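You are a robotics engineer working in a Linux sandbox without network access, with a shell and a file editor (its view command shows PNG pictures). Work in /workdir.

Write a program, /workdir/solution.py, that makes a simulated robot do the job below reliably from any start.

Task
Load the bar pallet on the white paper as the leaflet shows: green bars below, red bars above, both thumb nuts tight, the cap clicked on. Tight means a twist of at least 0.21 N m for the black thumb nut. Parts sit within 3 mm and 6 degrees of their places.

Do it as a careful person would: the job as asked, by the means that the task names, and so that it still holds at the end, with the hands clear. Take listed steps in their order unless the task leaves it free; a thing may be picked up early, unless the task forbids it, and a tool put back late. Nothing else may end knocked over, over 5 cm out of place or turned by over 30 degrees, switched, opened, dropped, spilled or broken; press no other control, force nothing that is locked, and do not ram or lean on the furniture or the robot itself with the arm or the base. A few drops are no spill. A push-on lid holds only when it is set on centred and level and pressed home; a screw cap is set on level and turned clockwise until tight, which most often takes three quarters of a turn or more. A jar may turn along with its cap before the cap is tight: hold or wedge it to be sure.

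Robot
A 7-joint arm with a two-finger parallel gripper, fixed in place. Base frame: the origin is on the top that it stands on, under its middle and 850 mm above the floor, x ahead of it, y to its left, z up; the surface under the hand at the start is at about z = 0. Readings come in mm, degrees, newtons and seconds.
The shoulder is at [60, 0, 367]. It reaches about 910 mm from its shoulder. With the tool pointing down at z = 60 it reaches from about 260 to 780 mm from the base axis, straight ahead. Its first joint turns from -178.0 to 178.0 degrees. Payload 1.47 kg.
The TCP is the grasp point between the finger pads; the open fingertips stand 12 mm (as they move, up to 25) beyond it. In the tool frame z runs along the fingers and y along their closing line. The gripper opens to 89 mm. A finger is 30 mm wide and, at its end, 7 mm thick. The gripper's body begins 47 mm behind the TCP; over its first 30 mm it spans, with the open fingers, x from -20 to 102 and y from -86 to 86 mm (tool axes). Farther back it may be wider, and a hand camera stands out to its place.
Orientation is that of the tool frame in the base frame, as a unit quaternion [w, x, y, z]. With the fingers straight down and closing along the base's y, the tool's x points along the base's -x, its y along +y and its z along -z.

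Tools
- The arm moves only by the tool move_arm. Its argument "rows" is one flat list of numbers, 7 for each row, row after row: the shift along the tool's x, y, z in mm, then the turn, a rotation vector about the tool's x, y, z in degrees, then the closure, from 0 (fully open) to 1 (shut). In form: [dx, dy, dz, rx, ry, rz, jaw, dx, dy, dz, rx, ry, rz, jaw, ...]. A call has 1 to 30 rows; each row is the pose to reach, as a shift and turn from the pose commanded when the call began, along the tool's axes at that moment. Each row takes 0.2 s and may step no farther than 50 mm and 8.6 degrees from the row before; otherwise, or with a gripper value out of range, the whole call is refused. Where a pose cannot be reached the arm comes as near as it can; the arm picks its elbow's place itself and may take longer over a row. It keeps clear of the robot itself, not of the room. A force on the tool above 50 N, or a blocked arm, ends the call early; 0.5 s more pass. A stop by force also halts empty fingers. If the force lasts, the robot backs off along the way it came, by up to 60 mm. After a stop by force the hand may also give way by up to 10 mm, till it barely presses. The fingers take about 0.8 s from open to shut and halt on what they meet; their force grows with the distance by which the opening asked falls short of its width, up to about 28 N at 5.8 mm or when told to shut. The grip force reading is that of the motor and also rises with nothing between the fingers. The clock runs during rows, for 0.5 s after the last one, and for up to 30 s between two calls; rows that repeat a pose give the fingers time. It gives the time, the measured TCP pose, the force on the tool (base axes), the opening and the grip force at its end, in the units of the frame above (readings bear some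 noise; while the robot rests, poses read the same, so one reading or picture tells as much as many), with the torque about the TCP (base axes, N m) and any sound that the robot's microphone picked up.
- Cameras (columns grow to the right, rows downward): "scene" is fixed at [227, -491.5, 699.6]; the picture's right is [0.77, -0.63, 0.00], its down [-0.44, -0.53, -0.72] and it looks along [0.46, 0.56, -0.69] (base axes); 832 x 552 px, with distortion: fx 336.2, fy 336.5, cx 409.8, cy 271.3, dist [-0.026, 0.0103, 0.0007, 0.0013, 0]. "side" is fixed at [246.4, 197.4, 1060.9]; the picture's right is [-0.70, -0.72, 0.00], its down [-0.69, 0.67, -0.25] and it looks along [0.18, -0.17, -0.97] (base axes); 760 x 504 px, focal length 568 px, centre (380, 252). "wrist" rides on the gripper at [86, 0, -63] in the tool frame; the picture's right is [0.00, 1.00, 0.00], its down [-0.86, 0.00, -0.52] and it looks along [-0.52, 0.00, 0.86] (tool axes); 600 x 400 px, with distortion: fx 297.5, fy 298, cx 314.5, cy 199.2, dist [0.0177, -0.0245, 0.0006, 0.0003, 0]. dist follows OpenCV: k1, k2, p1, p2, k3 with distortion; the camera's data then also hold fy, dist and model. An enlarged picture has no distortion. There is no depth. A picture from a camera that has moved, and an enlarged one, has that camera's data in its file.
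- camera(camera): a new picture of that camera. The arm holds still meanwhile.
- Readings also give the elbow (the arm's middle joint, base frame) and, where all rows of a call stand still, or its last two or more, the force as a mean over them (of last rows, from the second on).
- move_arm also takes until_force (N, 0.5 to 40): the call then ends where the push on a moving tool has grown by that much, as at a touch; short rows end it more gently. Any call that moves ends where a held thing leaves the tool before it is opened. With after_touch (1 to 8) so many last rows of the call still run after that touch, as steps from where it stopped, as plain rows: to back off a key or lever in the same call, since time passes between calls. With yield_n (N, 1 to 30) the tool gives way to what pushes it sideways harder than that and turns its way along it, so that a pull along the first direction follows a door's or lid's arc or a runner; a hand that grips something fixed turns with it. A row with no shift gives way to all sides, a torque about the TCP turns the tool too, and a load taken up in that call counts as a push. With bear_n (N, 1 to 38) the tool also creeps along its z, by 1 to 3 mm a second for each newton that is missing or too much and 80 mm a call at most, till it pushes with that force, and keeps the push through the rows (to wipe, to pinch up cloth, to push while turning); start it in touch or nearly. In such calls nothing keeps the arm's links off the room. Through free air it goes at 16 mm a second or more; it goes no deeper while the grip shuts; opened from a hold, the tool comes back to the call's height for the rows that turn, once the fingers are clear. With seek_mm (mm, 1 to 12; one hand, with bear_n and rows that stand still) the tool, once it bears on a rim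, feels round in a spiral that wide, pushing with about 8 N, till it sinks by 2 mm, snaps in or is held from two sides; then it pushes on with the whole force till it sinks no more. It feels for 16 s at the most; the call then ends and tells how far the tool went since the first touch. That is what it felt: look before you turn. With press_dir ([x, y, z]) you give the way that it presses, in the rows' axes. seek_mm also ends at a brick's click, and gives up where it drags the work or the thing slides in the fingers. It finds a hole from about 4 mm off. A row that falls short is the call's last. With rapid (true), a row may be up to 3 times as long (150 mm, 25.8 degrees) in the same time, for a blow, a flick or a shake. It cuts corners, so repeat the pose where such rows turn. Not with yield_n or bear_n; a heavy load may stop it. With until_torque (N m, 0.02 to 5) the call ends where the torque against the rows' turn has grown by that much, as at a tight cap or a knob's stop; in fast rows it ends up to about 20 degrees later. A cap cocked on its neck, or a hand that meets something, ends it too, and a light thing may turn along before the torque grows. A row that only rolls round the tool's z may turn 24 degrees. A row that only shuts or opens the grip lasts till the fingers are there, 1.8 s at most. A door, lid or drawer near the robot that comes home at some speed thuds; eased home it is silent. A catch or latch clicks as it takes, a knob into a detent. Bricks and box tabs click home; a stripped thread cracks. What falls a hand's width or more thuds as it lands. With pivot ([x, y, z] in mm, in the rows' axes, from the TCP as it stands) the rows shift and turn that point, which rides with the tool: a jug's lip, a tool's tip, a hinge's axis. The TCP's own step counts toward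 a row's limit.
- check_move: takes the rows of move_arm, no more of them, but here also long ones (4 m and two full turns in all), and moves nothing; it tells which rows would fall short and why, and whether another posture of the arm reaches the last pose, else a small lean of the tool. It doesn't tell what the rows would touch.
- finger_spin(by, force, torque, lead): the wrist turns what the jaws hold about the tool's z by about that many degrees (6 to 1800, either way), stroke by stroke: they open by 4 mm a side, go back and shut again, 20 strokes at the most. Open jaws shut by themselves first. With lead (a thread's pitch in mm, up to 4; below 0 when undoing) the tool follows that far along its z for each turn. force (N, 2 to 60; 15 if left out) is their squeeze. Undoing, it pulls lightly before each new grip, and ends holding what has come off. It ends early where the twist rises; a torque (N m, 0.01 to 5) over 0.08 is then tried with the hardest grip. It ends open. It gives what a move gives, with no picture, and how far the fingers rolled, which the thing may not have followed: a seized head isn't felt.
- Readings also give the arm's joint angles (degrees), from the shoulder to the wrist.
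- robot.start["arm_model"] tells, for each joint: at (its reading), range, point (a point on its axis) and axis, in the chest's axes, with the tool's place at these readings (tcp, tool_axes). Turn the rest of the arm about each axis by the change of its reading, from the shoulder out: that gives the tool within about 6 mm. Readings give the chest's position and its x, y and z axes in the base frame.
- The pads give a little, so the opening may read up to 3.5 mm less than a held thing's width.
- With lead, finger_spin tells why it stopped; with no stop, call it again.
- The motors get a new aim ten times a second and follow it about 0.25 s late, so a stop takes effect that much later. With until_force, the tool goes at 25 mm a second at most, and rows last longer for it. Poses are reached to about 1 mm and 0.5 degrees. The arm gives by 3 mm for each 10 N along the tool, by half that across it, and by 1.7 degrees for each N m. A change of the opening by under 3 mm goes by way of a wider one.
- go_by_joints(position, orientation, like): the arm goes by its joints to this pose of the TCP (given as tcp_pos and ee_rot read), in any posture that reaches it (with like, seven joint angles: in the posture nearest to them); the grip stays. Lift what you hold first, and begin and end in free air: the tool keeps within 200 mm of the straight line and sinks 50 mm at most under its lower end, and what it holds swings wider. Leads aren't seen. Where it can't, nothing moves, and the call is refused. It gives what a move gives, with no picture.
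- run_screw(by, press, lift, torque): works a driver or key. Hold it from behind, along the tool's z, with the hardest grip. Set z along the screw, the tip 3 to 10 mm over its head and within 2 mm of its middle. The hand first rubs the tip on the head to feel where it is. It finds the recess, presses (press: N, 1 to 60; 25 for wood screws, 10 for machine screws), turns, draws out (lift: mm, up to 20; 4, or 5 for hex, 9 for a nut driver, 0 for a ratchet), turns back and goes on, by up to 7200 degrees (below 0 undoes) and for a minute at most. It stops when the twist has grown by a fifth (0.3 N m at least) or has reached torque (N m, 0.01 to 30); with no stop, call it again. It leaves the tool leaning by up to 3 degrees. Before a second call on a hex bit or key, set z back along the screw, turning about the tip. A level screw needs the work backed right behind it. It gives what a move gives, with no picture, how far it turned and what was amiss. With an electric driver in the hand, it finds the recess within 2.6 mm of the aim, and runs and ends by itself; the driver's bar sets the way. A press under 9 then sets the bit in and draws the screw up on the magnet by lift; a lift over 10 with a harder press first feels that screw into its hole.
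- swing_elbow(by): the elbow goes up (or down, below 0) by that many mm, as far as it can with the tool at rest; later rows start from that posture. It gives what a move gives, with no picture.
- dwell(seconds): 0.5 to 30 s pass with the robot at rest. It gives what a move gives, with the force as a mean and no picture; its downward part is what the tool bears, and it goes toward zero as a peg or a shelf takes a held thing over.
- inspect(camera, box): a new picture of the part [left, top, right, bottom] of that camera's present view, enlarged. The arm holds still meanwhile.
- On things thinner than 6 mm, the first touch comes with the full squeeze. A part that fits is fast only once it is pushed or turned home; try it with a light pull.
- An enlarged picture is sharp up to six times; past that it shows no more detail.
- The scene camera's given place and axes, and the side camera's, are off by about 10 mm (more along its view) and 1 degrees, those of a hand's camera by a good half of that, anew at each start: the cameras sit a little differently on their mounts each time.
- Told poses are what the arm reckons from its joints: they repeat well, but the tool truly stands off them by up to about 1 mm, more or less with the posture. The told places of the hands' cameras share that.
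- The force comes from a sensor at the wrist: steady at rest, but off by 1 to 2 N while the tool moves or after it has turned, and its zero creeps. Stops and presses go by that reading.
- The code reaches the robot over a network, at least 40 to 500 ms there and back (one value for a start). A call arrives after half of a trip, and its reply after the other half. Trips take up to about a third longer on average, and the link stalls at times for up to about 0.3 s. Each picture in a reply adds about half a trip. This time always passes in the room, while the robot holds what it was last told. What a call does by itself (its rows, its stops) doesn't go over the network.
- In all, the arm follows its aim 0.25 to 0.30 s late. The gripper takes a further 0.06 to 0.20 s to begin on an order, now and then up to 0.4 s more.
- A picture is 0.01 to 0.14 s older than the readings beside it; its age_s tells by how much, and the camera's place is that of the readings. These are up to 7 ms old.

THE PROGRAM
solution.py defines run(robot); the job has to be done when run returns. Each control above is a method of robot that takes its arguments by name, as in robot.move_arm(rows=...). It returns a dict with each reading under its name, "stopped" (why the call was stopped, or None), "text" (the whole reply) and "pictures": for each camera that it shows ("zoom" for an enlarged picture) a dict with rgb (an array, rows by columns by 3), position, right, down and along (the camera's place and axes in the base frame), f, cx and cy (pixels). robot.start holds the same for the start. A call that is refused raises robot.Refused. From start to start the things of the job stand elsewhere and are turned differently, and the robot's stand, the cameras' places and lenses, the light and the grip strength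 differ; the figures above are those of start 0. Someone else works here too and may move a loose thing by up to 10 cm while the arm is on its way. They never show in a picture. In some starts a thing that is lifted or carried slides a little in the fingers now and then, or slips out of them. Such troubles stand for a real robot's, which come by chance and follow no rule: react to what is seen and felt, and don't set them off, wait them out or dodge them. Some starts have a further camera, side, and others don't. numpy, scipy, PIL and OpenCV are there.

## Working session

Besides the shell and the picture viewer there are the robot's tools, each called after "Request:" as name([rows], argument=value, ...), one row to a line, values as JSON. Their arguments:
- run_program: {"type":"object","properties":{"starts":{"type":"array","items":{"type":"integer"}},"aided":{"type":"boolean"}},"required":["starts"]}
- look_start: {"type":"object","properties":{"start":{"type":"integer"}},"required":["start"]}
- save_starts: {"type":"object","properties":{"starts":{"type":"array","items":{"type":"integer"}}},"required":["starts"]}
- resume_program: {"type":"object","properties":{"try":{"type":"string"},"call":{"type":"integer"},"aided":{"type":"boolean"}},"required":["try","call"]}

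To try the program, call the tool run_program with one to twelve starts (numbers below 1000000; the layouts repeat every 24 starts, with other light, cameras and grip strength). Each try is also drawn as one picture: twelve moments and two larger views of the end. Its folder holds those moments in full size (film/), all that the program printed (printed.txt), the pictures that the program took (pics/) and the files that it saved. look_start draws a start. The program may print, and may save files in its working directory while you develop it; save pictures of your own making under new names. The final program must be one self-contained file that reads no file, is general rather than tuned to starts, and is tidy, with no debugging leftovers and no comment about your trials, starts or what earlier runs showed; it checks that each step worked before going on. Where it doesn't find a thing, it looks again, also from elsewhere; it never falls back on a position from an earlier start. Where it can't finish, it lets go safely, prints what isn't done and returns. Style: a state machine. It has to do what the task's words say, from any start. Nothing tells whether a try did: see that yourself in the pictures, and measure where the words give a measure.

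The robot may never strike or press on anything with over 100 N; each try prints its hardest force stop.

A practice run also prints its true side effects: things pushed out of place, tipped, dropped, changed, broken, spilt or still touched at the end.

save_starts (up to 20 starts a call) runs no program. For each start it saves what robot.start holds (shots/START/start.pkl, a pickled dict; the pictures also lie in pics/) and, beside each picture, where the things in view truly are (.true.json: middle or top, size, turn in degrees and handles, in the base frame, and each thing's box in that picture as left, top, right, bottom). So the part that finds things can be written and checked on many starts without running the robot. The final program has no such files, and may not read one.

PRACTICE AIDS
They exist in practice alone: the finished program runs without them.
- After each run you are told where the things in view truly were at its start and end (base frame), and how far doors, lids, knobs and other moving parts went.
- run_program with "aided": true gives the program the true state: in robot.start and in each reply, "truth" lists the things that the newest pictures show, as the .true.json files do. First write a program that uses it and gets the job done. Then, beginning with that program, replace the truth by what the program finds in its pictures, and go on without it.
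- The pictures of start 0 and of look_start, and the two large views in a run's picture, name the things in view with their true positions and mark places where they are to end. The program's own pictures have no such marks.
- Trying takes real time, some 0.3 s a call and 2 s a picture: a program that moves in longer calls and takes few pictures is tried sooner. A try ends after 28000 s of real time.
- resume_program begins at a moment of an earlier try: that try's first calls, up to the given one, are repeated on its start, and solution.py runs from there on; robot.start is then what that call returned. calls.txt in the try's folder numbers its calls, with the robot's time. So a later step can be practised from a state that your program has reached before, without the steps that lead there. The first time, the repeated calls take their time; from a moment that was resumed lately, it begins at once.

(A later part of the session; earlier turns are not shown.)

```bash
cd /workdir; cat src/70_job.py
```

```text
# ---------------------------------------------------------------- the job

SURVEY_HEIGHT = 380.0
SURE = 0.55  # the share of a part's outline that has to lie on edges
SNUG_TORQUE = 0.2
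NUT_TORQUES = (0.37, 0.36, 0.34, 0.32)
THREAD_PITCH = 1.5
SPIRALS = ((0.7, 2.0), (1.5, 3.2))


class State(enum.Enum):
    SURVEY = enum.auto()    # look over the whole work area
    CHOOSE = enum.auto()    # choose the leaflet's next part and a grasp
    RAISE = enum.auto()     # lift a pallet that has tipped over
    LAY = enum.auto()       # and lay it down on the paper
    SHIFT = enum.auto()     # move a pallet that stands too near the robot
    APPROACH = enum.auto()  # look closely at the part
    PICK = enum.auto()      # grip it and lift it
    SET_DOWN = enum.auto()  # put it down for a better grip
    ALIGN = enum.auto()     # bring its hole over the pin
    INSERT = enum.auto()    # lower it on to the pin
    TIGHTEN = enum.auto()   # turn a nut tight
    PRESS = enum.auto()     # push the cap till it snaps on
    SETTLE = enum.auto()    # square a bar that lies on its pin askew
    CHECK = enum.auto()     # let go and see that it sits
    FINISH = enum.auto()    # leave the hand empty and clear
    END = enum.auto()


def distinct(parts):
    """The best sighting of each part."""
    kept = []
    for part in sorted(parts, key=lambda p: -p.share):
        if not any(other.kind == part.kind and overlap(part.kind, other.pose, part.pose) for other in kept):
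            kept.append(part)
    return kept


class Job:
    """The state machine: each state has its method, which returns the next state."""

    def __init__(self, robot):
        self.arm = Arm(robot)
        self.chain = self.arm.chain
        self.bench = Bench(self.chain)
        self.target = self.grasp = self.held = self.pin = self.goal = None
        self.way = None  # by which the pallet was raised
        self.barred = []  # tool poses that didn't work
        self.tries = collections.Counter()  # visits to each state since the last part was seated

    def run(self):
        state = State.SURVEY
        while state is not State.END:
            self.tries[state] += 1
            if self.tries[state] > (6 if state is State.SURVEY else 24):
                state = State.FINISH
            try:
                state = getattr(self, "on_" + state.name.lower())()
            except self.arm.robot.Refused as refusal:
                print("The robot refused a call:", refusal)
                state = State.END if state is State.FINISH else State.FINISH
        self.report()

    def report(self):
        missing = collections.Counter(kind for kind, _, pins in LEAFLET for pin in pins
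                                      if (kind, pin) not in self.bench.seated)
        if missing:
            print("Not done. Still to put on:", ", ".join(f"{count} x {kind}" for kind, count in missing.items()))
        else:
            print("Done: the pallet is loaded, both nuts are tight and the cap has clicked on.")

    # Moving about

    def go(self, goal):
        """Travel through free air. Large turns are made over the middle of the work area."""
        joints = self.chain.posture(goal)
        if joints is None:
            return False
        if abs(joints[6] - self.arm.joints[6]) > 60:
            for place, roll in ((self.arm.aim[:3, 3], self.arm.joints[6]), (goal[:3, 3], joints[6])):
                free = self.bench.open_air(place)
                stop = hand_down((*free[:2], max(free[2], 200)), self.chain.bearing(free) - np.clip(roll, -160, 160))
                posture = self.chain.posture(stop) if gap(free, place) > 25 else None
                if posture is not None:
                    self.arm.travel(stop, posture)
        return self.arm.travel(goal, joints)

    def rise(self):
        """Draw the hand back along the fingers to the cruising height."""
        if self.arm.aim[2, 3] < CRUISE - 30:
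            self.arm.move(backed_off(self.arm.aim), step=25)

    def holding(self):
        return self.held is not None and abs(self.arm.opening - GRIP[self.target.kind][0]) < 5

    def lost(self):
        """The part has left the fingers: look for it."""
        self.held = None
        self.arm.grip(GRIP[self.target.kind][2])
        self.arm.shift(max(CRUISE - self.arm.aim[2, 3], 10) * UP, step=20)
        return State.SURVEY

    # Looking

    def look_from(self, station, side, height=SURVEY_HEIGHT):
        self.go(hand_down((*station[:2], height), self.chain.bearing(station) + side))
        return self.arm.look()

    def sightings(self, view, known, cover):
        """The parts that a picture may show. Small ones count only once they have been enlarged."""
        bench, found, hunches = self.bench, [], 0
        for part in detect(view, HALF, cover):
            if self.chain.radius(part.middle) > 840 or bench.in_stack(part):
                continue
            if part.kind in ROUND:
                if any(other.kind == part.kind and gap(other.middle, part.middle) < 15 for other in known):
                    continue
                if part.share < 0.55:
                    if part.kind != bench.next_step()[0] or bench.beyond(part.middle) > 100 or hunches == 3:
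                        continue
                    hunches += 1
                close = [self.arm.zoom(view, part.middle, 70)]
                part = fit_level(part.kind, part.pose, close)
                part = part if part.share > 0.8 else fit_askew(part, close)
            if part.share > 0.3 or part.kind in ROUND:
                found.append(part)
        return found

    def look_round(self, station, looks, views, seen):
        for side, height in looks:
            views.append(self.look_from(station, side, height))
            seen += self.sightings(views[-1], seen, self.bench.cover())

    def move_over_bars(self):
        """Bring the hand above the bars, as the fixed cameras show them."""
        arm = self.arm
        leads = [pose[:3, 3] for view in arm.fixed_views() for kind in BARS for pose in guess(view, kind)[:5]]
        leads = [lead for lead in leads if self.chain.radius(lead) < 760] or [arm.aim[:3, 3]]
        station = self.chain.within(np.median(leads, 0), 330, 480)
        self.bench.stations = [station]
        for place in (arm.aim[:3, 3], station):
            arm.move(frame((*place[:2], SURVEY_HEIGHT), arm.aim[:3, :3]))

    def calibrate(self, views, seen):
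        """Find how the hand camera really sits, from parts that it saw from several sides."""
        rough_mount(seen)
        parts = [Part(part.kind, part.pose) for part in distinct(seen) if part.share > 0.62 and part.kind not in ROUND]
        for reach in (5, 3) if parts else ():
            fit_together(parts, views, (8, 8, 3, 0.7, 0.7, 3), reach, mount_slack=(5, 5, 5, 0.7, 0.7, 0.7))

    def find_pallet(self, views, seen):
        """Find the pallet in the pictures, upright or tipped over."""
        bench = self.bench
        if not (bench.seated and self.see_pallet(views, [])):
            pallets = [fit_propped(fit_level("pallet", part.pose, views))
                       for part in distinct(seen) if part.kind == "pallet"]
            pallets = [part for part in pallets if part.share > 0.65 and part.agreed > 0.35 and part.score > 150]
            upright = max(pallets, key=lambda p: p.score, default=None)
            bench.pallet = upright or find_tipped_pallet(views) or bench.pallet

    def find_dropped(self, views):
        """Look for the leaflet's next parts on their pins; returns whether the target is now a bar askew there."""
        bench, askew = self.bench, False
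        kind, pins = bench.next_step()
        for pin in () if bench.tipped() or kind in ROUND else pins:
            seat = bench.seat(kind, pin)
            part = max((fit(kind, swung(seat, angle), views, (1, 1, 2, 0.5, 0.5, 3), 4, cover=bench.cover())
                        for angle in (range(-30, 31, 10) if kind in BARS else (0,))), key=lambda p: p.score)
            if part.share < SURE or part.agreed < 0.4:
                continue
            if alike(part.pose, seat, 4, 5 if kind in PLATES or self.tries[State.SETTLE] else 2.5):
                self.note_seated(kind, pin)
            elif kind in BARS:
                self.target, self.pin, askew = part, pin, True
        return askew

    def take_stock(self, views, seen):
        """Keep the sightings of loose parts on which the pictures agree."""
        bench, cover, parts = self.bench, self.bench.cover(), []
        for first in distinct([part for part in seen if part.kind != "pallet"]):
            if first.kind in ROUND:
                part = fit(first.kind, first.pose, views + first.views, (8, 8, 6, 1, 1, 1), 8, cover=cover)
                sure = first.share + part.agreed > (1.48 if self.tries[State.SURVEY] < 3 else 1.2)
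            else:
                part = fit_level(first.kind, first.pose, views, cover)
                plate, wanted = first.kind in PLATES, first.kind == bench.next_step()[0]
                if (plate and part.share < 0.85) or (wanted and part.share < SURE):
                    part = fit_askew(part, first.views + [v for v in views if v is not first.views[0]], cover)
                sure = part.share > (0.7 if plate and self.tries[State.SURVEY] < 3 else SURE) and part.agreed > 0.35
            if sure and not bench.in_stack(part):
                parts.append(part)
        bench.loose = distinct(parts)
        for part in bench.loose + [bench.pallet]:
            bench.widen(part)
        bench.grounds = [Ground(view, [part.points for part in bench.loose + [bench.pallet]]) for view in views]
        bench.tray = find_tray(bench.grounds, bench.stations[0])

    def look_closely(self, view):
        """Bring up to date the loose parts that a close picture shows; returns the target if it is there."""
        bench, target, cover = self.bench, self.target, self.bench.cover()
        kind, views = target.kind, [view]
        found = [part for part in distinct(detect(view, {kind, *BARS}, cover)) if part.share > 0.3
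                 and gap(part.middle, view.eye) < 260 and bench.beyond(part.middle) < 130 and not bench.in_stack(part)]
        near = [part for part in found if part.kind == kind and gap(part.middle, target.middle) < 25]
        if kind in ROUND:
            views = [self.arm.zoom(view, (near + [target])[0].middle, 70)]
        options = [fit(kind, pose, views, (5, 5, 2.5, 0.7, 0.7, 0.1 if kind in ROUND else 3), 4, cover=cover)
                   for pose in [part.pose for part in near] + [target.pose]]
        part = max(options, key=lambda p: p.share + (0.1 if p is options[0] else 0))
        if kind in ROUND:
            part = right_way_round(part, views, (5, 5, 3, 0.7, 0.7, 0.7))
        if (near or part.share > 0.3) and (part.share < (0.8 if kind in ROUND else SURE) or tilt_of(part.pose) > 4):
            self.arm.shift(30 * UP + 45 * unit(bench.open_air(part.middle) - part.middle + (0.1, 0, 0)) * (1, 1, 0))
            views.append(self.arm.look())
            if kind in ROUND:
                views[-1] = self.arm.zoom(views[-1], part.middle, 80)
            part = fit_askew(fit(kind, part.pose, views, (5, 5, 3, 0.7, 0.7, 2), 4, cover=cover), views, cover)
        found = [other for other in found if other.share > (0.8 if other.kind in ROUND else SURE) and other not in near]
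        there = part.share > (0.68 if kind in ROUND else 0.45)
        found += [part] * bool(there)
        bench.loose = found + [old for old in bench.loose if old is not target and not any(
            new.kind == old.kind and overlap(old.kind, old.pose, new.pose) for new in found)]
        return part if there else None

    def see_held(self, view):
        """Measure how the part sits in the fingers, also if it has slid or turned in them."""
        tool, kind = self.arm.pose, self.target.kind
        expected, axes = tool @ self.held, tool[:3, :3]
        views = [self.arm.zoom(view, expected[:3, 3], 60) if kind in ROUND else view]
        part = max((fit(kind, expected, views, (4, 0.8, 3, 0.3, 0.3, 0.4), reach, axes, shape=HELD_SHAPE[kind])
                    for reach in (5, 2)), key=lambda p: p.score)
        settled = part.share > (0.88 if kind in BARS else 0.7)
        slides = [(0, 0)] if settled else itertools.product((0, -10, 10), (0, -9, 9, -20, 20, -35, 35, -60, 60))
        pad = tool @ frame((0, 0, 18))
        starts = [pad @ frame((x, 0, 0), turn((0, pitch, 0))) @ inverse(pad) @ expected for x, pitch in slides]
        starts += [upside_down(part)] if kind in ROUND else []
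        free = max((fit(kind, pose, views, (8, 1, 6, 3, 8, 2), 7, axes, shape=part.shape) for pose in starts),
                   key=lambda p: p.score)
        if free.score > part.score + 0.07 * abs(free.score) and not alike(free.pose, part.pose, 3, 2):
            part = free
        if part.share > 0.4:
            self.held = inverse(tool) @ part.pose
        return part

    def see_pallet(self, views, others):
        """Measure where the pallet stands, also if it has been moved; returns whether it was seen."""
        bench, known = self.bench, self.bench.pallet.pose
        in_front = [part.corners for part in others]

        def fitted(pose, reach, shape=None):
            cover = in_front + [carry(pose @ inverse(known), corners) for corners in bench.cover()]
            return fit("pallet", pose, views, (6, 6, 0.1, 0.05, 0.05, 3), reach, cover=cover, shape=shape)

        pallet = fitted(known, 5)
        if pallet.agreed < 0.75:
            loaded = loaded_shape(bench.seated)
            starts = [pose if pose[:3, 0] @ known[:3, 0] > 0 else half_turn(pose)
                      for pose in guess(views[-1], "pallet")]
            starts = [shifted(pose, (known[2, 3] - pose[2, 3]) * UP) for pose in starts if gap(pose, known) < 130]
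            starts += [known @ frame((x, y, 0)) for x in (-40, -20, 0, 20, 40) for y in (-20, 0, 20)]
            starts += [known @ flat(x, 0, 0, yaw) @ frame((-x, 0, 0))
                       for x in (-82, 0, 82) for yaw in (-22, -11, 11, 22)]
            rough = sorted((fitted(pose, 12, loaded) for pose in starts), key=lambda p: -p.score)[:4]
            best = max((fitted(part.pose, 4, loaded) for part in [pallet] + rough), key=lambda p: p.score)
            pallet = fitted(best.pose, 3)
        if pallet.share > 0.5:
            bench.pallet = pallet
            bench.widen(pallet)
        return pallet.share > 0.5

    def see_on_pin(self, view, expected):
        """The part on its pin, about so far above its seat; None if it isn't there."""
        kind, seat = self.target.kind, self.bench.seat(self.target.kind, self.pin)
        views = [self.arm.zoom(view, seat[:3, 3] + expected * UP, 70) if kind in ROUND else view]
        slack = (0.7, 0.7, 6, 0.5, 0.5, 0.1 if kind in ROUND else 3)
        part = max((fit(kind, shifted(seat, lift * UP), views, slack, 4) for lift in (expected, expected + 5, 0)),
                   key=lambda p: p.share)
< truncated lines 278-400 >
...     arm.move(above, step=8)
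            arm.move(upright, step=8, swing=3)
        if early or not self.holding():
            return self.put_back()
        self.held = None
        arm.grip(GRIP["pallet"][2])
        arm.move(out, step=2, until_force=15)
        arm.shift((CRUISE - arm.aim[2, 3]) * UP, step=20)
        bench.pallet = Part("pallet", berth)
        self.tries[State.SURVEY] = 0
        return State.SURVEY

    def on_shift(self):
        arm, bench = self.arm, self.bench
        grip = bench.pin_grip(bench.berth)
        first = bench.pallet.pose
        if not (self.go(bench.over_pin(first @ grip)) and self.see_pallet([arm.look()], [])):
            return State.SURVEY
        if not alike(first, bench.pallet.pose, 8, 4):
            return State.CHOOSE
        arm.grip(36)
        tool, goal = bench.pallet.pose @ grip, bench.berth @ grip
        if arm.move(shifted(tool, 45 * UP), step=15) and arm.move(tool, step=5, until_force=6):
            arm.grip(0)
        if 5 < arm.opening < 14:
            arm.shift(9 * UP, step=3, until_force=18)
            arm.move(shifted(goal, (arm.aim[2, 3] - goal[2, 3]) * UP), step=4, swing=1.5, until_force=15)
            arm.move(shifted(goal, -5 * UP), step=2, until_force=6)
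            pose = arm.pose @ inverse(grip)
            bench.pallet = Part("pallet", flat(*pose[:2, 3], min(first[2, 3], 0), yaw_of(pose)))
        arm.grip(36)
        self.rise()
        self.tries[State.SURVEY] = 0
        return State.SURVEY

    def on_approach(self):
        arm = self.arm
        tool = self.target.pose @ self.grasp
        if arm.opening < GRIP[self.target.kind][1] - 8:
            arm.grip(GRIP[self.target.kind][1])
        if not self.go(backed_off(tool)):
            self.barred.append(tool)
            return State.CHOOSE
        hover = arm.aim
        part = self.look_closely(arm.look())
        grasp = self.bench.plan(part, hover, self.barred)[1] if part else None
        if grasp is None:
            return State.CHOOSE
        self.target, self.grasp = part, grasp
        if not alike(backed_off(part.pose @ grasp), arm.aim, 30, 16) and not self.go(backed_off(part.pose @ grasp)):
            self.barred.append(part.pose @ grasp)
            return State.CHOOSE
        return State.PICK

    def on_pick(self):
        arm, part = self.arm, self.target
        tool = part.pose @ self.grasp
        arm.set_opening(GRIP[part.kind][1])
        if not alike(backed_off(tool), arm.aim, 8, 3):
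            arm.move(backed_off(tool))
        if arm.move(tool @ frame((0, 0, -42)), step=25) and arm.can_move(tool):
            if not arm.move(tool, step=5, until_force=7) and alike(arm.pose, tool, 10, 2):
                # The shoulder of a finger may have landed on a neighbour.
                arm.grip(GRIP[part.kind][0] + 2)
                arm.move(tool, step=3, until_force=7)
        off = carry(inverse(tool), arm.pose[:3, 3])
        if alike(arm.pose, tool, 3.5, 2):
            arm.grip(0)
            self.held = frame(-off * (1, 0, 1)) @ inverse(self.grasp)
        if not self.holding():
            self.held = None
            if self.tries[State.PICK] > 1:
                self.barred.append(tool)
            arm.grip(GRIP[part.kind][1])
            self.rise()
            return State.APPROACH if self.tries[State.PICK] % 4 else State.SURVEY
        self.bench.loose.remove(part)
        if overlap("pallet", self.bench.pallet.pose, part.pose) and not arm.shift(12 * UP, step=2, until_force=8):
            self.barred.append(tool)
            return self.lost()
        arm.move(arm.aim @ frame((0, 0, -30)), step=12)
        way_out = self.bench.way_out(Part(part.kind, arm.aim @ self.held))
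        if way_out.any():
            arm.shift(way_out, step=15)
        self.rise()
        return State.ALIGN if self.bench.berth is None else State.SET_DOWN

    def on_set_down(self):
        arm, bench, kind = self.arm, self.bench, self.target.kind
        if not self.holding():
            return self.lost()
        visit = self.tries[State.SET_DOWN]
        view = self.look_from(bench.stations[visit // 2 % len(bench.stations) - 1], 90 * (-1) ** visit, 300)
        if not self.holding():
            return self.lost()
        part = self.see_held(view)
        places = bench.resting_places(kind, self.held, bench.grounds + [Ground(view, [part.corners])])
        places = [tool for tool in places if not any(alike(tool, other, 70, 30) for other in self.barred)]
        tool = next((tool for tool in places[:4] if self.go(backed_off(tool)) or not self.holding()), None)
        if tool is None or not self.holding():
            return State.SET_DOWN
        if not (arm.can_move(tool) and arm.move(shifted(tool, 40 * UP), step=25)):
            self.barred.append(tool)
            self.rise()
            return State.SET_DOWN
        if arm.move(shifted(tool, 8 * UP), step=5, until_force=5):
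            arm.move(shifted(tool, -6 * UP), step=2, until_force=4)
        if not self.holding():
            return self.lost()
        if arm.pose[2, 3] - tool[2, 3] > 14:
            self.barred.append(tool)
            self.rise()
            return State.SET_DOWN
        pose = arm.pose @ self.held
        if kind not in ROUND or tilt_of(pose) < 35:
            pose = flat(*pose[:2, 3], arm.pose[2, 3] - tool[2, 3] + HALF[kind][2], yaw_of(pose) * (kind not in ROUND))
        bench.loose.append(Part(kind, pose))
        self.held = None
        arm.grip(GRIP[kind][1])
        self.rise()
        return State.CHOOSE

    def on_align(self):
        arm, bench, kind = self.arm, self.bench, self.target.kind
        if not self.holding():
            return self.lost()
        if not square(kind, inverse(self.held)) or self.tries[State.ALIGN] % 8 == 0:
            return State.SET_DOWN
        cost, self.pin, goal = bench.placing(kind, self.held, bench.next_step()[1], bench.obstacles())
        if cost == np.inf:
            return State.SET_DOWN
        hover = hover_over(goal, kind, self.held)
        if kind in PLATES:
            hover = bench.beside(hover)
        if not (alike(hover, arm.aim, 30, 16) or self.go(shifted(hover, 20 * UP))) or not arm.move(hover):
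            return State.SET_DOWN if self.tries[State.ALIGN] % 3 == 0 else State.ALIGN
        view = arm.look()
        if not self.holding():
            return self.lost()
        part = self.see_held(view)
        if part.share < 0.4:
            return State.SET_DOWN
        if not self.see_pallet([view], [part]):
            view = self.look_from(bench.stations[-1], 90 * (-1) ** self.tries[State.ALIGN], 300)
            if not (self.see_pallet([view], [Part(kind, arm.pose @ self.held)])
                    and self.go(shifted(hover, 20 * UP)) and self.holding()):
                return State.ALIGN
        seat = bench.seat(kind, self.pin)
        if kind in ROUND:
            seat = seat @ flat(0, 0, 0, yaw_of(inverse(seat) @ part.pose))
        self.goal = seat @ inverse(self.held)
        if not (alike(self.goal, goal, 7, 3) and square(kind, inverse(self.held))):
            return State.ALIGN
        return State.INSERT if kind not in PLATES or arm.move(hover_over(self.goal, kind, self.held)) else State.ALIGN

    def on_insert(self):
        arm, kind, goal = self.arm, self.target.kind, self.goal
        entry = PINS[0 if kind in PLATES else self.pin][2] - self.bench.seat(kind, self.pin)[2, 3] + HALF[kind][2]
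        arm.move(shifted(goal, (entry + 5) * UP), step=8)
        height, stalls, unloaded, arm.latched = np.inf, 0, arm.force[2], False
        for attempt in range(6):
            push = 4 if kind in ROUND else 11 if attempt else 7
            fast = kind not in ROUND and arm.aim[2, 3] > goal[2, 3] + 9
            touched = fast and not arm.move(shifted(goal, 6 * UP), step=5, until_force=push)
            touched = touched or not arm.move(shifted(goal, -5 * UP), step=2, until_force=push)
            if not self.holding():
                return self.lost()
            before, height = height, arm.pose[2, 3] - goal[2, 3]
            stalls = stalls + 1 if before - height < 3 else 0
            if not touched or height > entry + 4:
                break
            if kind in ROUND and height < entry - 3:
                return State.TIGHTEN if kind == "nut" else State.PRESS
            if kind not in ROUND and (abs(height) < 3.5 or (stalls and height < entry - 2 * HALF[kind][2] - 3)):
                return State.CHECK
            if stalls == len(SPIRALS):
                break
            arm.wiggle(*SPIRALS[stalls])
            if arm.force[2] > unloaded + 2.5:
                arm.shift(3.4 * UP)
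        return self.draw_off()

    def draw_off(self):
        """Lift the part off the pin for another try; one that binds is let go, so as not to drag the pallet."""
        arm = self.arm
        lift = hover_over(self.goal, self.target.kind, self.held)[2, 3] - arm.aim[2, 3]
        arm.shift(min(lift, 4) * UP)
        return State.ALIGN if arm.shift(max(lift - 4, 1) * UP, step=5, until_force=9) else State.CHECK

    def on_tighten(self):
        """Turn the nut down, gripping it anew each time at the height at which it is seen."""
        arm, bench = self.arm, self.bench
        self.held, height, snug, tight = None, 8.0, False, False
        for _ in range(9):
            before, seat = bench.pallet.pose, bench.seat("nut", self.pin)[:3, 3]
            arm.grip(GRIP["nut"][1])
            if gap(arm.aim, seat) < 10:
                arm.unwind(WOUND)
            arm.shift(25 * UP)
            grip = hand_down((0, 0, tip_reach(GRIP["nut"][0]) - 4), self.chain.bearing(seat) - WOUND)
            if not self.go(shifted(grip, seat + (height + 28) * UP)):
                continue
            view = arm.look()
            self.see_pallet([view], [Part("nut", frame(seat + height * UP))])
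            nut = self.see_on_pin(view, height)
            if nut is None:
                return self.lost()
            height = nut.middle[2] - seat[2]
            turned_along = snug and yaw_of(inverse(before) @ bench.pallet.pose) < -4
            if height < 2 and (tight or turned_along):
                return State.CHECK
            grip = shifted(grip, bench.seat("nut", self.pin)[:3, 3] + height * UP)
            arm.move(grip, step=5, until_force=7)
            if not alike(arm.pose, grip, 5, 3):
                continue
            snug = arm.spin(np.clip(360 * height / THREAD_PITCH + 400, 400, 1500), SNUG_TORQUE, THREAD_PITCH)
            height = max(height - arm.reading.get("fingers rolled", 0) / 360 * THREAD_PITCH, 0)
            tight = snug and self.last_strokes()
        return State.FINISH

    def last_strokes(self):
        """Pull the nut tight in short strokes; returns whether the twist was reached.

        It takes about as much twist, well over what is asked for, to turn the loaded pallet along. So the strokes end
        as soon as the twist has risen, for a look at the pallet.
        """
        for torque in NUT_TORQUES:
            if self.arm.spin(8, torque):
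                return True
            if self.arm.reading.get("strokes", 1) > 1:
                break
        return False

    def on_press(self):
        """Let go of the cap, which would slide in the grip, and push it home with the shut fingertips."""
        arm, seat = self.arm, self.bench.seat("cap", self.pin)[:3, 3]
        top = hand_down(seat + (HALF["cap"][2] + tip_reach(0)) * UP, yaw_of(arm.aim))
        if self.held is not None:
            self.held = None
            arm.grip(GRIP["cap"][2])
            arm.shift(30 * UP, step=10)
        arm.grip(0)
        if arm.move(shifted(top, 14 * UP), step=8, until_force=10):
            arm.move(shifted(top, -14 * UP), step=2, until_force=28 if self.tries[State.PRESS] == 1 else 33)
        arm.shift(20 * UP, step=10)
        return State.CHECK

    def on_settle(self):
        """Shut the fingers round the bar, which turns it about its pin, then square it and push it down."""
        arm, bench, kind = self.arm, self.bench, self.target.kind
        seat = bench.seat(kind, self.pin)
        bench.loose = [part for part in bench.loose if gap(part.middle, seat) > 25]
        angle = yaw_of(inverse(seat) @ self.target.pose)
        between = Part(kind, swung(seat, angle - np.clip(angle, -16, 16)))
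        grasp = bench.plan(between, arm.aim, [])[1]
        arm.grip(GRIP[kind][1])
        if grasp is None or not self.go(backed_off(between.pose @ grasp)):
            return State.SURVEY
        tool = shifted(between.pose @ grasp, 5 * UP)
        if arm.move(tool @ frame((0, 0, -42)), step=25):
            arm.move(tool, step=5, until_force=7)
        if not alike(arm.pose, tool, 5, 2):
            self.rise()
            return State.SURVEY
        arm.grip(0)
        arm.move(shifted(seat @ grasp, (arm.aim[2, 3] - (seat @ grasp)[2, 3]) * UP), step=2, swing=3)
        arm.shift(-8 * UP, step=2, until_force=7)
        return State.CHECK

    def on_check(self):
        arm, bench, kind = self.arm, self.bench, self.target.kind
        self.held = None
        if arm.opening < GRIP[kind][2] - 2:
            arm.grip(GRIP[kind][2])
        arm.shift(max(CRUISE - arm.aim[2, 3], 10) * UP, step=20)
        seat = bench.seat(kind, self.pin)
        if gap(arm.aim, seat) > 70:
            self.go(hand_down((*seat[:2, 3], CRUISE), self.chain.bearing(seat[:3, 3]) + 90))
        view = arm.look()
        self.see_pallet([view], [Part(kind, seat)])
        part = self.see_on_pin(view, 0)
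        if part is None:
            return State.SURVEY
        off = inverse(bench.seat(kind, self.pin)) @ part.pose
        height = abs(off[2, 3])
        if kind in BARS and height < 7 and (height > 2.3 or abs(yaw_of(off)) > 3.5) and self.tries[State.SETTLE] < 2:
            self.target = part
            return State.SETTLE
        if kind == "cap" and (height > 2.5 or not arm.latched) and self.tries[State.PRESS] % 3:
            return State.PRESS
        if kind == "nut" and height > 3:
            return State.TIGHTEN
        if height > (4 if kind == "cap" else 7) or (kind == "cap" and not arm.latched):
            return State.SURVEY
        self.note_seated(kind, self.pin)
        return State.CHOOSE

    def note_seated(self, kind, pin):
        self.bench.seated.append((kind, pin))
        self.barred = []
        self.tries.clear()

    def on_finish(self):
        """Let go of anything still held and draw the hand clear."""
        arm = self.arm
        if self.holding() and self.target.kind == "pallet":
            self.put_back()
        if self.holding():
            self.on_set_down()
        if self.holding():
            arm.shift(-arm.aim[2, 3] * UP, step=5, until_force=5)
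            arm.grip(GRIP[self.target.kind][1])
        if arm.aim[2, 3] < 220:
            arm.shift((220 - arm.aim[2, 3]) * UP, step=25)
        return State.END


def run(robot):
    Job(robot).run()
```

```bash
cd /workdir; sed -n 272,405p src/70_job.py
```

```text
        """The part on its pin, about so far above its seat; None if it isn't there."""
        kind, seat = self.target.kind, self.bench.seat(self.target.kind, self.pin)
        views = [self.arm.zoom(view, seat[:3, 3] + expected * UP, 70) if kind in ROUND else view]
        slack = (0.7, 0.7, 6, 0.5, 0.5, 0.1 if kind in ROUND else 3)
        part = max((fit(kind, shifted(seat, lift * UP), views, slack, 4) for lift in (expected, expected + 5, 0)),
                   key=lambda p: p.share)
        return part if part.share > 0.35 and gap(part.middle, seat) < 3.5 else None

    # The states

    def on_survey(self):
        bench, views, seen = self.bench, [], []
        first = not bench.stations
        if first:
            self.move_over_bars()
        else:
            self.arm.grip(FULL_OPENING)
        left, right = ((90, -90), (0, 165), (45, -135), (135, -45))[(self.tries[State.SURVEY] - 1) % 4]
        self.look_round(bench.stations[0], [(left, SURVEY_HEIGHT), (right, SURVEY_HEIGHT)], views, seen)
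        for kinds in (("pallet",), PLATES):
            places = [part for part in seen if part.kind in kinds and part.share > 0.65]
            if places:
                bench.stations[1:] = [self.chain.within(max(places, key=lambda p: p.share).middle, 330, 520)]
                break
        looks = [(right, SURVEY_HEIGHT), (right, 210), (left, 210), (left, SURVEY_HEIGHT)]
        self.look_round(bench.stations[-1], looks, views, seen)
        if not bench.seated:
            self.calibrate(views, seen)
        self.find_pallet(views, seen)
        if bench.pallet is None:
            return State.SURVEY
        askew = self.find_dropped(views)
        self.take_stock(views, seen)
        if len(bench.stations) < 2:
            bench.stations.append(self.chain.within(bench.pallet.middle, 330, 520))
            return State.SURVEY
        return State.SETTLE if askew else State.CHOOSE

    def choose_among(self, parts):
        """Make the part with the best grasp the target; returns whether any can be gripped."""
        best = np.inf
        for part in sorted(parts, key=lambda p: abs(self.chain.radius(p.middle) - 420)):
            cost, grasp = self.bench.plan(part, self.arm.aim, self.barred, best - 0.5)
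            if grasp is not None:
                best, self.grasp, self.target = cost, grasp, part
        return best < np.inf

    def on_choose(self):
        bench = self.bench
        kind, pins = bench.next_step()
        if kind is None:
            return State.FINISH
        bench.berth = bench.find_berth()
        if bench.berth is not None and self.choose_among(bench.lying_at(bench.berth, 14)):
            return State.APPROACH
        if bench.tipped():
            return State.SURVEY if bench.berth is None else State.RAISE
        if bench.berth is not None and self.tries[State.SHIFT] < 3:
            return State.SHIFT
        bench.berth = None
        parts = [part for part in bench.loose if part.kind == kind]
        for part, pin in itertools.product(parts, pins) if kind == "nut" or self.arm.latched else ():
            if gap(part.middle, bench.seat(kind, pin)) < 7 and part.middle[2] > bench.seat(kind, pin)[2, 3] - 8:
                self.target, self.pin = part, pin
                bench.loose.remove(part)
                return State.TIGHTEN if kind == "nut" else State.CHECK
        in_the_way = [part for part in parts if overlap("pallet", bench.pallet.pose, part.pose)]
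        if self.choose_among(in_the_way) or self.choose_among([part for part in parts if part not in in_the_way]):
            return State.APPROACH
        self.barred = []
        return State.SURVEY

    def on_raise(self):
        arm, bench = self.arm, self.bench
        self.target, self.way = bench.pallet, bench.raising()
        if self.way is None or not self.go(self.way[0] @ frame((0, 0, -90))):
            return State.SURVEY
        pallet = fit("pallet", bench.pallet.pose, [arm.look()] + bench.pallet.views, (3, 3, 2, 2, 2, 2), 3)
        if fit("pallet", pallet.pose, pallet.views[:1], (2, 2, 2, 1, 1, 1), 4).share < 0.4:
            return State.SURVEY
        bench.pallet = pallet
        self.way = bench.raising() or self.way
        arm.grip(GRIP["pallet"][1])
        if arm.move(self.way[0] @ frame((0, 0, -60)), step=12) and arm.move(self.way[0], step=5, until_force=6):
            arm.grip(0)
            self.held = bench.edge_grip(180 * ((pallet.pose @ bench.edge_side())[:3, 0] @ arm.aim[:3, 0] < 0))
            arc = [shifted(pose, 0.6 * k * UP) for k, pose in enumerate(self.way[1:-1])]
            if arm.follow(arc) and arm.move(self.way[-1], step=10, swing=2) and self.holding():
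                return State.LAY
        return self.put_back()

    def put_back(self):
        """Stand the pallet where it was raised and let it lean back on to its pins."""
        arm = self.arm
        if self.holding():
            arm.move(shifted(self.way[-2], 25 * UP), step=8, swing=3)
            arm.move(shifted(self.way[-2], -5 * UP), step=3, until_force=6)
            arm.grip(GRIP["pallet"][1])
            arm.follow(self.way[-2::-1])
        return self.lost()

    def look_past_pallet(self):
        """See the ground that the pallet hid, leaning the pallet aside because it is still in the way."""
        arm, bench, raised = self.arm, self.bench, self.way[-1]
        for radius, ahead, lean in ((290, 50, 25), (330, 50, 40), (400, 10, 0)):
            place = self.chain.within(carry(raised, (ahead, 0, -20)), radius, radius)
            arm.move(frame(place, raised[:3, :3] @ turn(lean * np.cross(UP, self.held[:3, 2]))), step=12, swing=4)
            view, pose = arm.look(), arm.pose @ self.held
            cover = [carry(pose, block((-115, -72, -2), (115, 72, 18)))]
            cover += [carry(pose, drum(x, y, [(9, 0), (9, z + 4)])) for x, y, z in PINS]
            for part in distinct(self.sightings(view, bench.loose, cover)):
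                if part.kind != "pallet" and part.share > 0.8 and bench.beyond(part.middle) < 0:
                    bench.loose = distinct(bench.loose + [part])
            bench.grounds.append(Ground(view, cover + [part.points for part in bench.loose]))

    def on_lay(self):
        arm, bench = self.arm, self.bench
        self.look_past_pallet()
        berth = next((pose for pose in bench.berths(bench.berth, 100, True) if bench.can_lay(pose, self.held)), None)
        if berth is None or not self.holding():
            return self.put_back()
        above, tool, out = bench.laying(berth, self.held)
        upright = hand_down(self.chain.within(tool[:3, 3] * (1, 1, 0) + 230 * UP, 330, 600), yaw_of(tool))
        if (arm.move(upright, step=12, swing=4) and arm.move(above, step=5, swing=2, until_force=12)
                and arm.move(shifted(tool, 16 * UP), step=5, until_force=6)):
            arm.move(shifted(tool, -10 * UP), step=2, until_force=4)
        early = arm.pose[2, 3] - tool[2, 3] > 25
        if early and self.holding():
            arm.move(above, step=8)
            arm.move(upright, step=8, swing=3)
        if early or not self.holding():
            return self.put_back()
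        self.held = None
        arm.grip(GRIP["pallet"][2])
```

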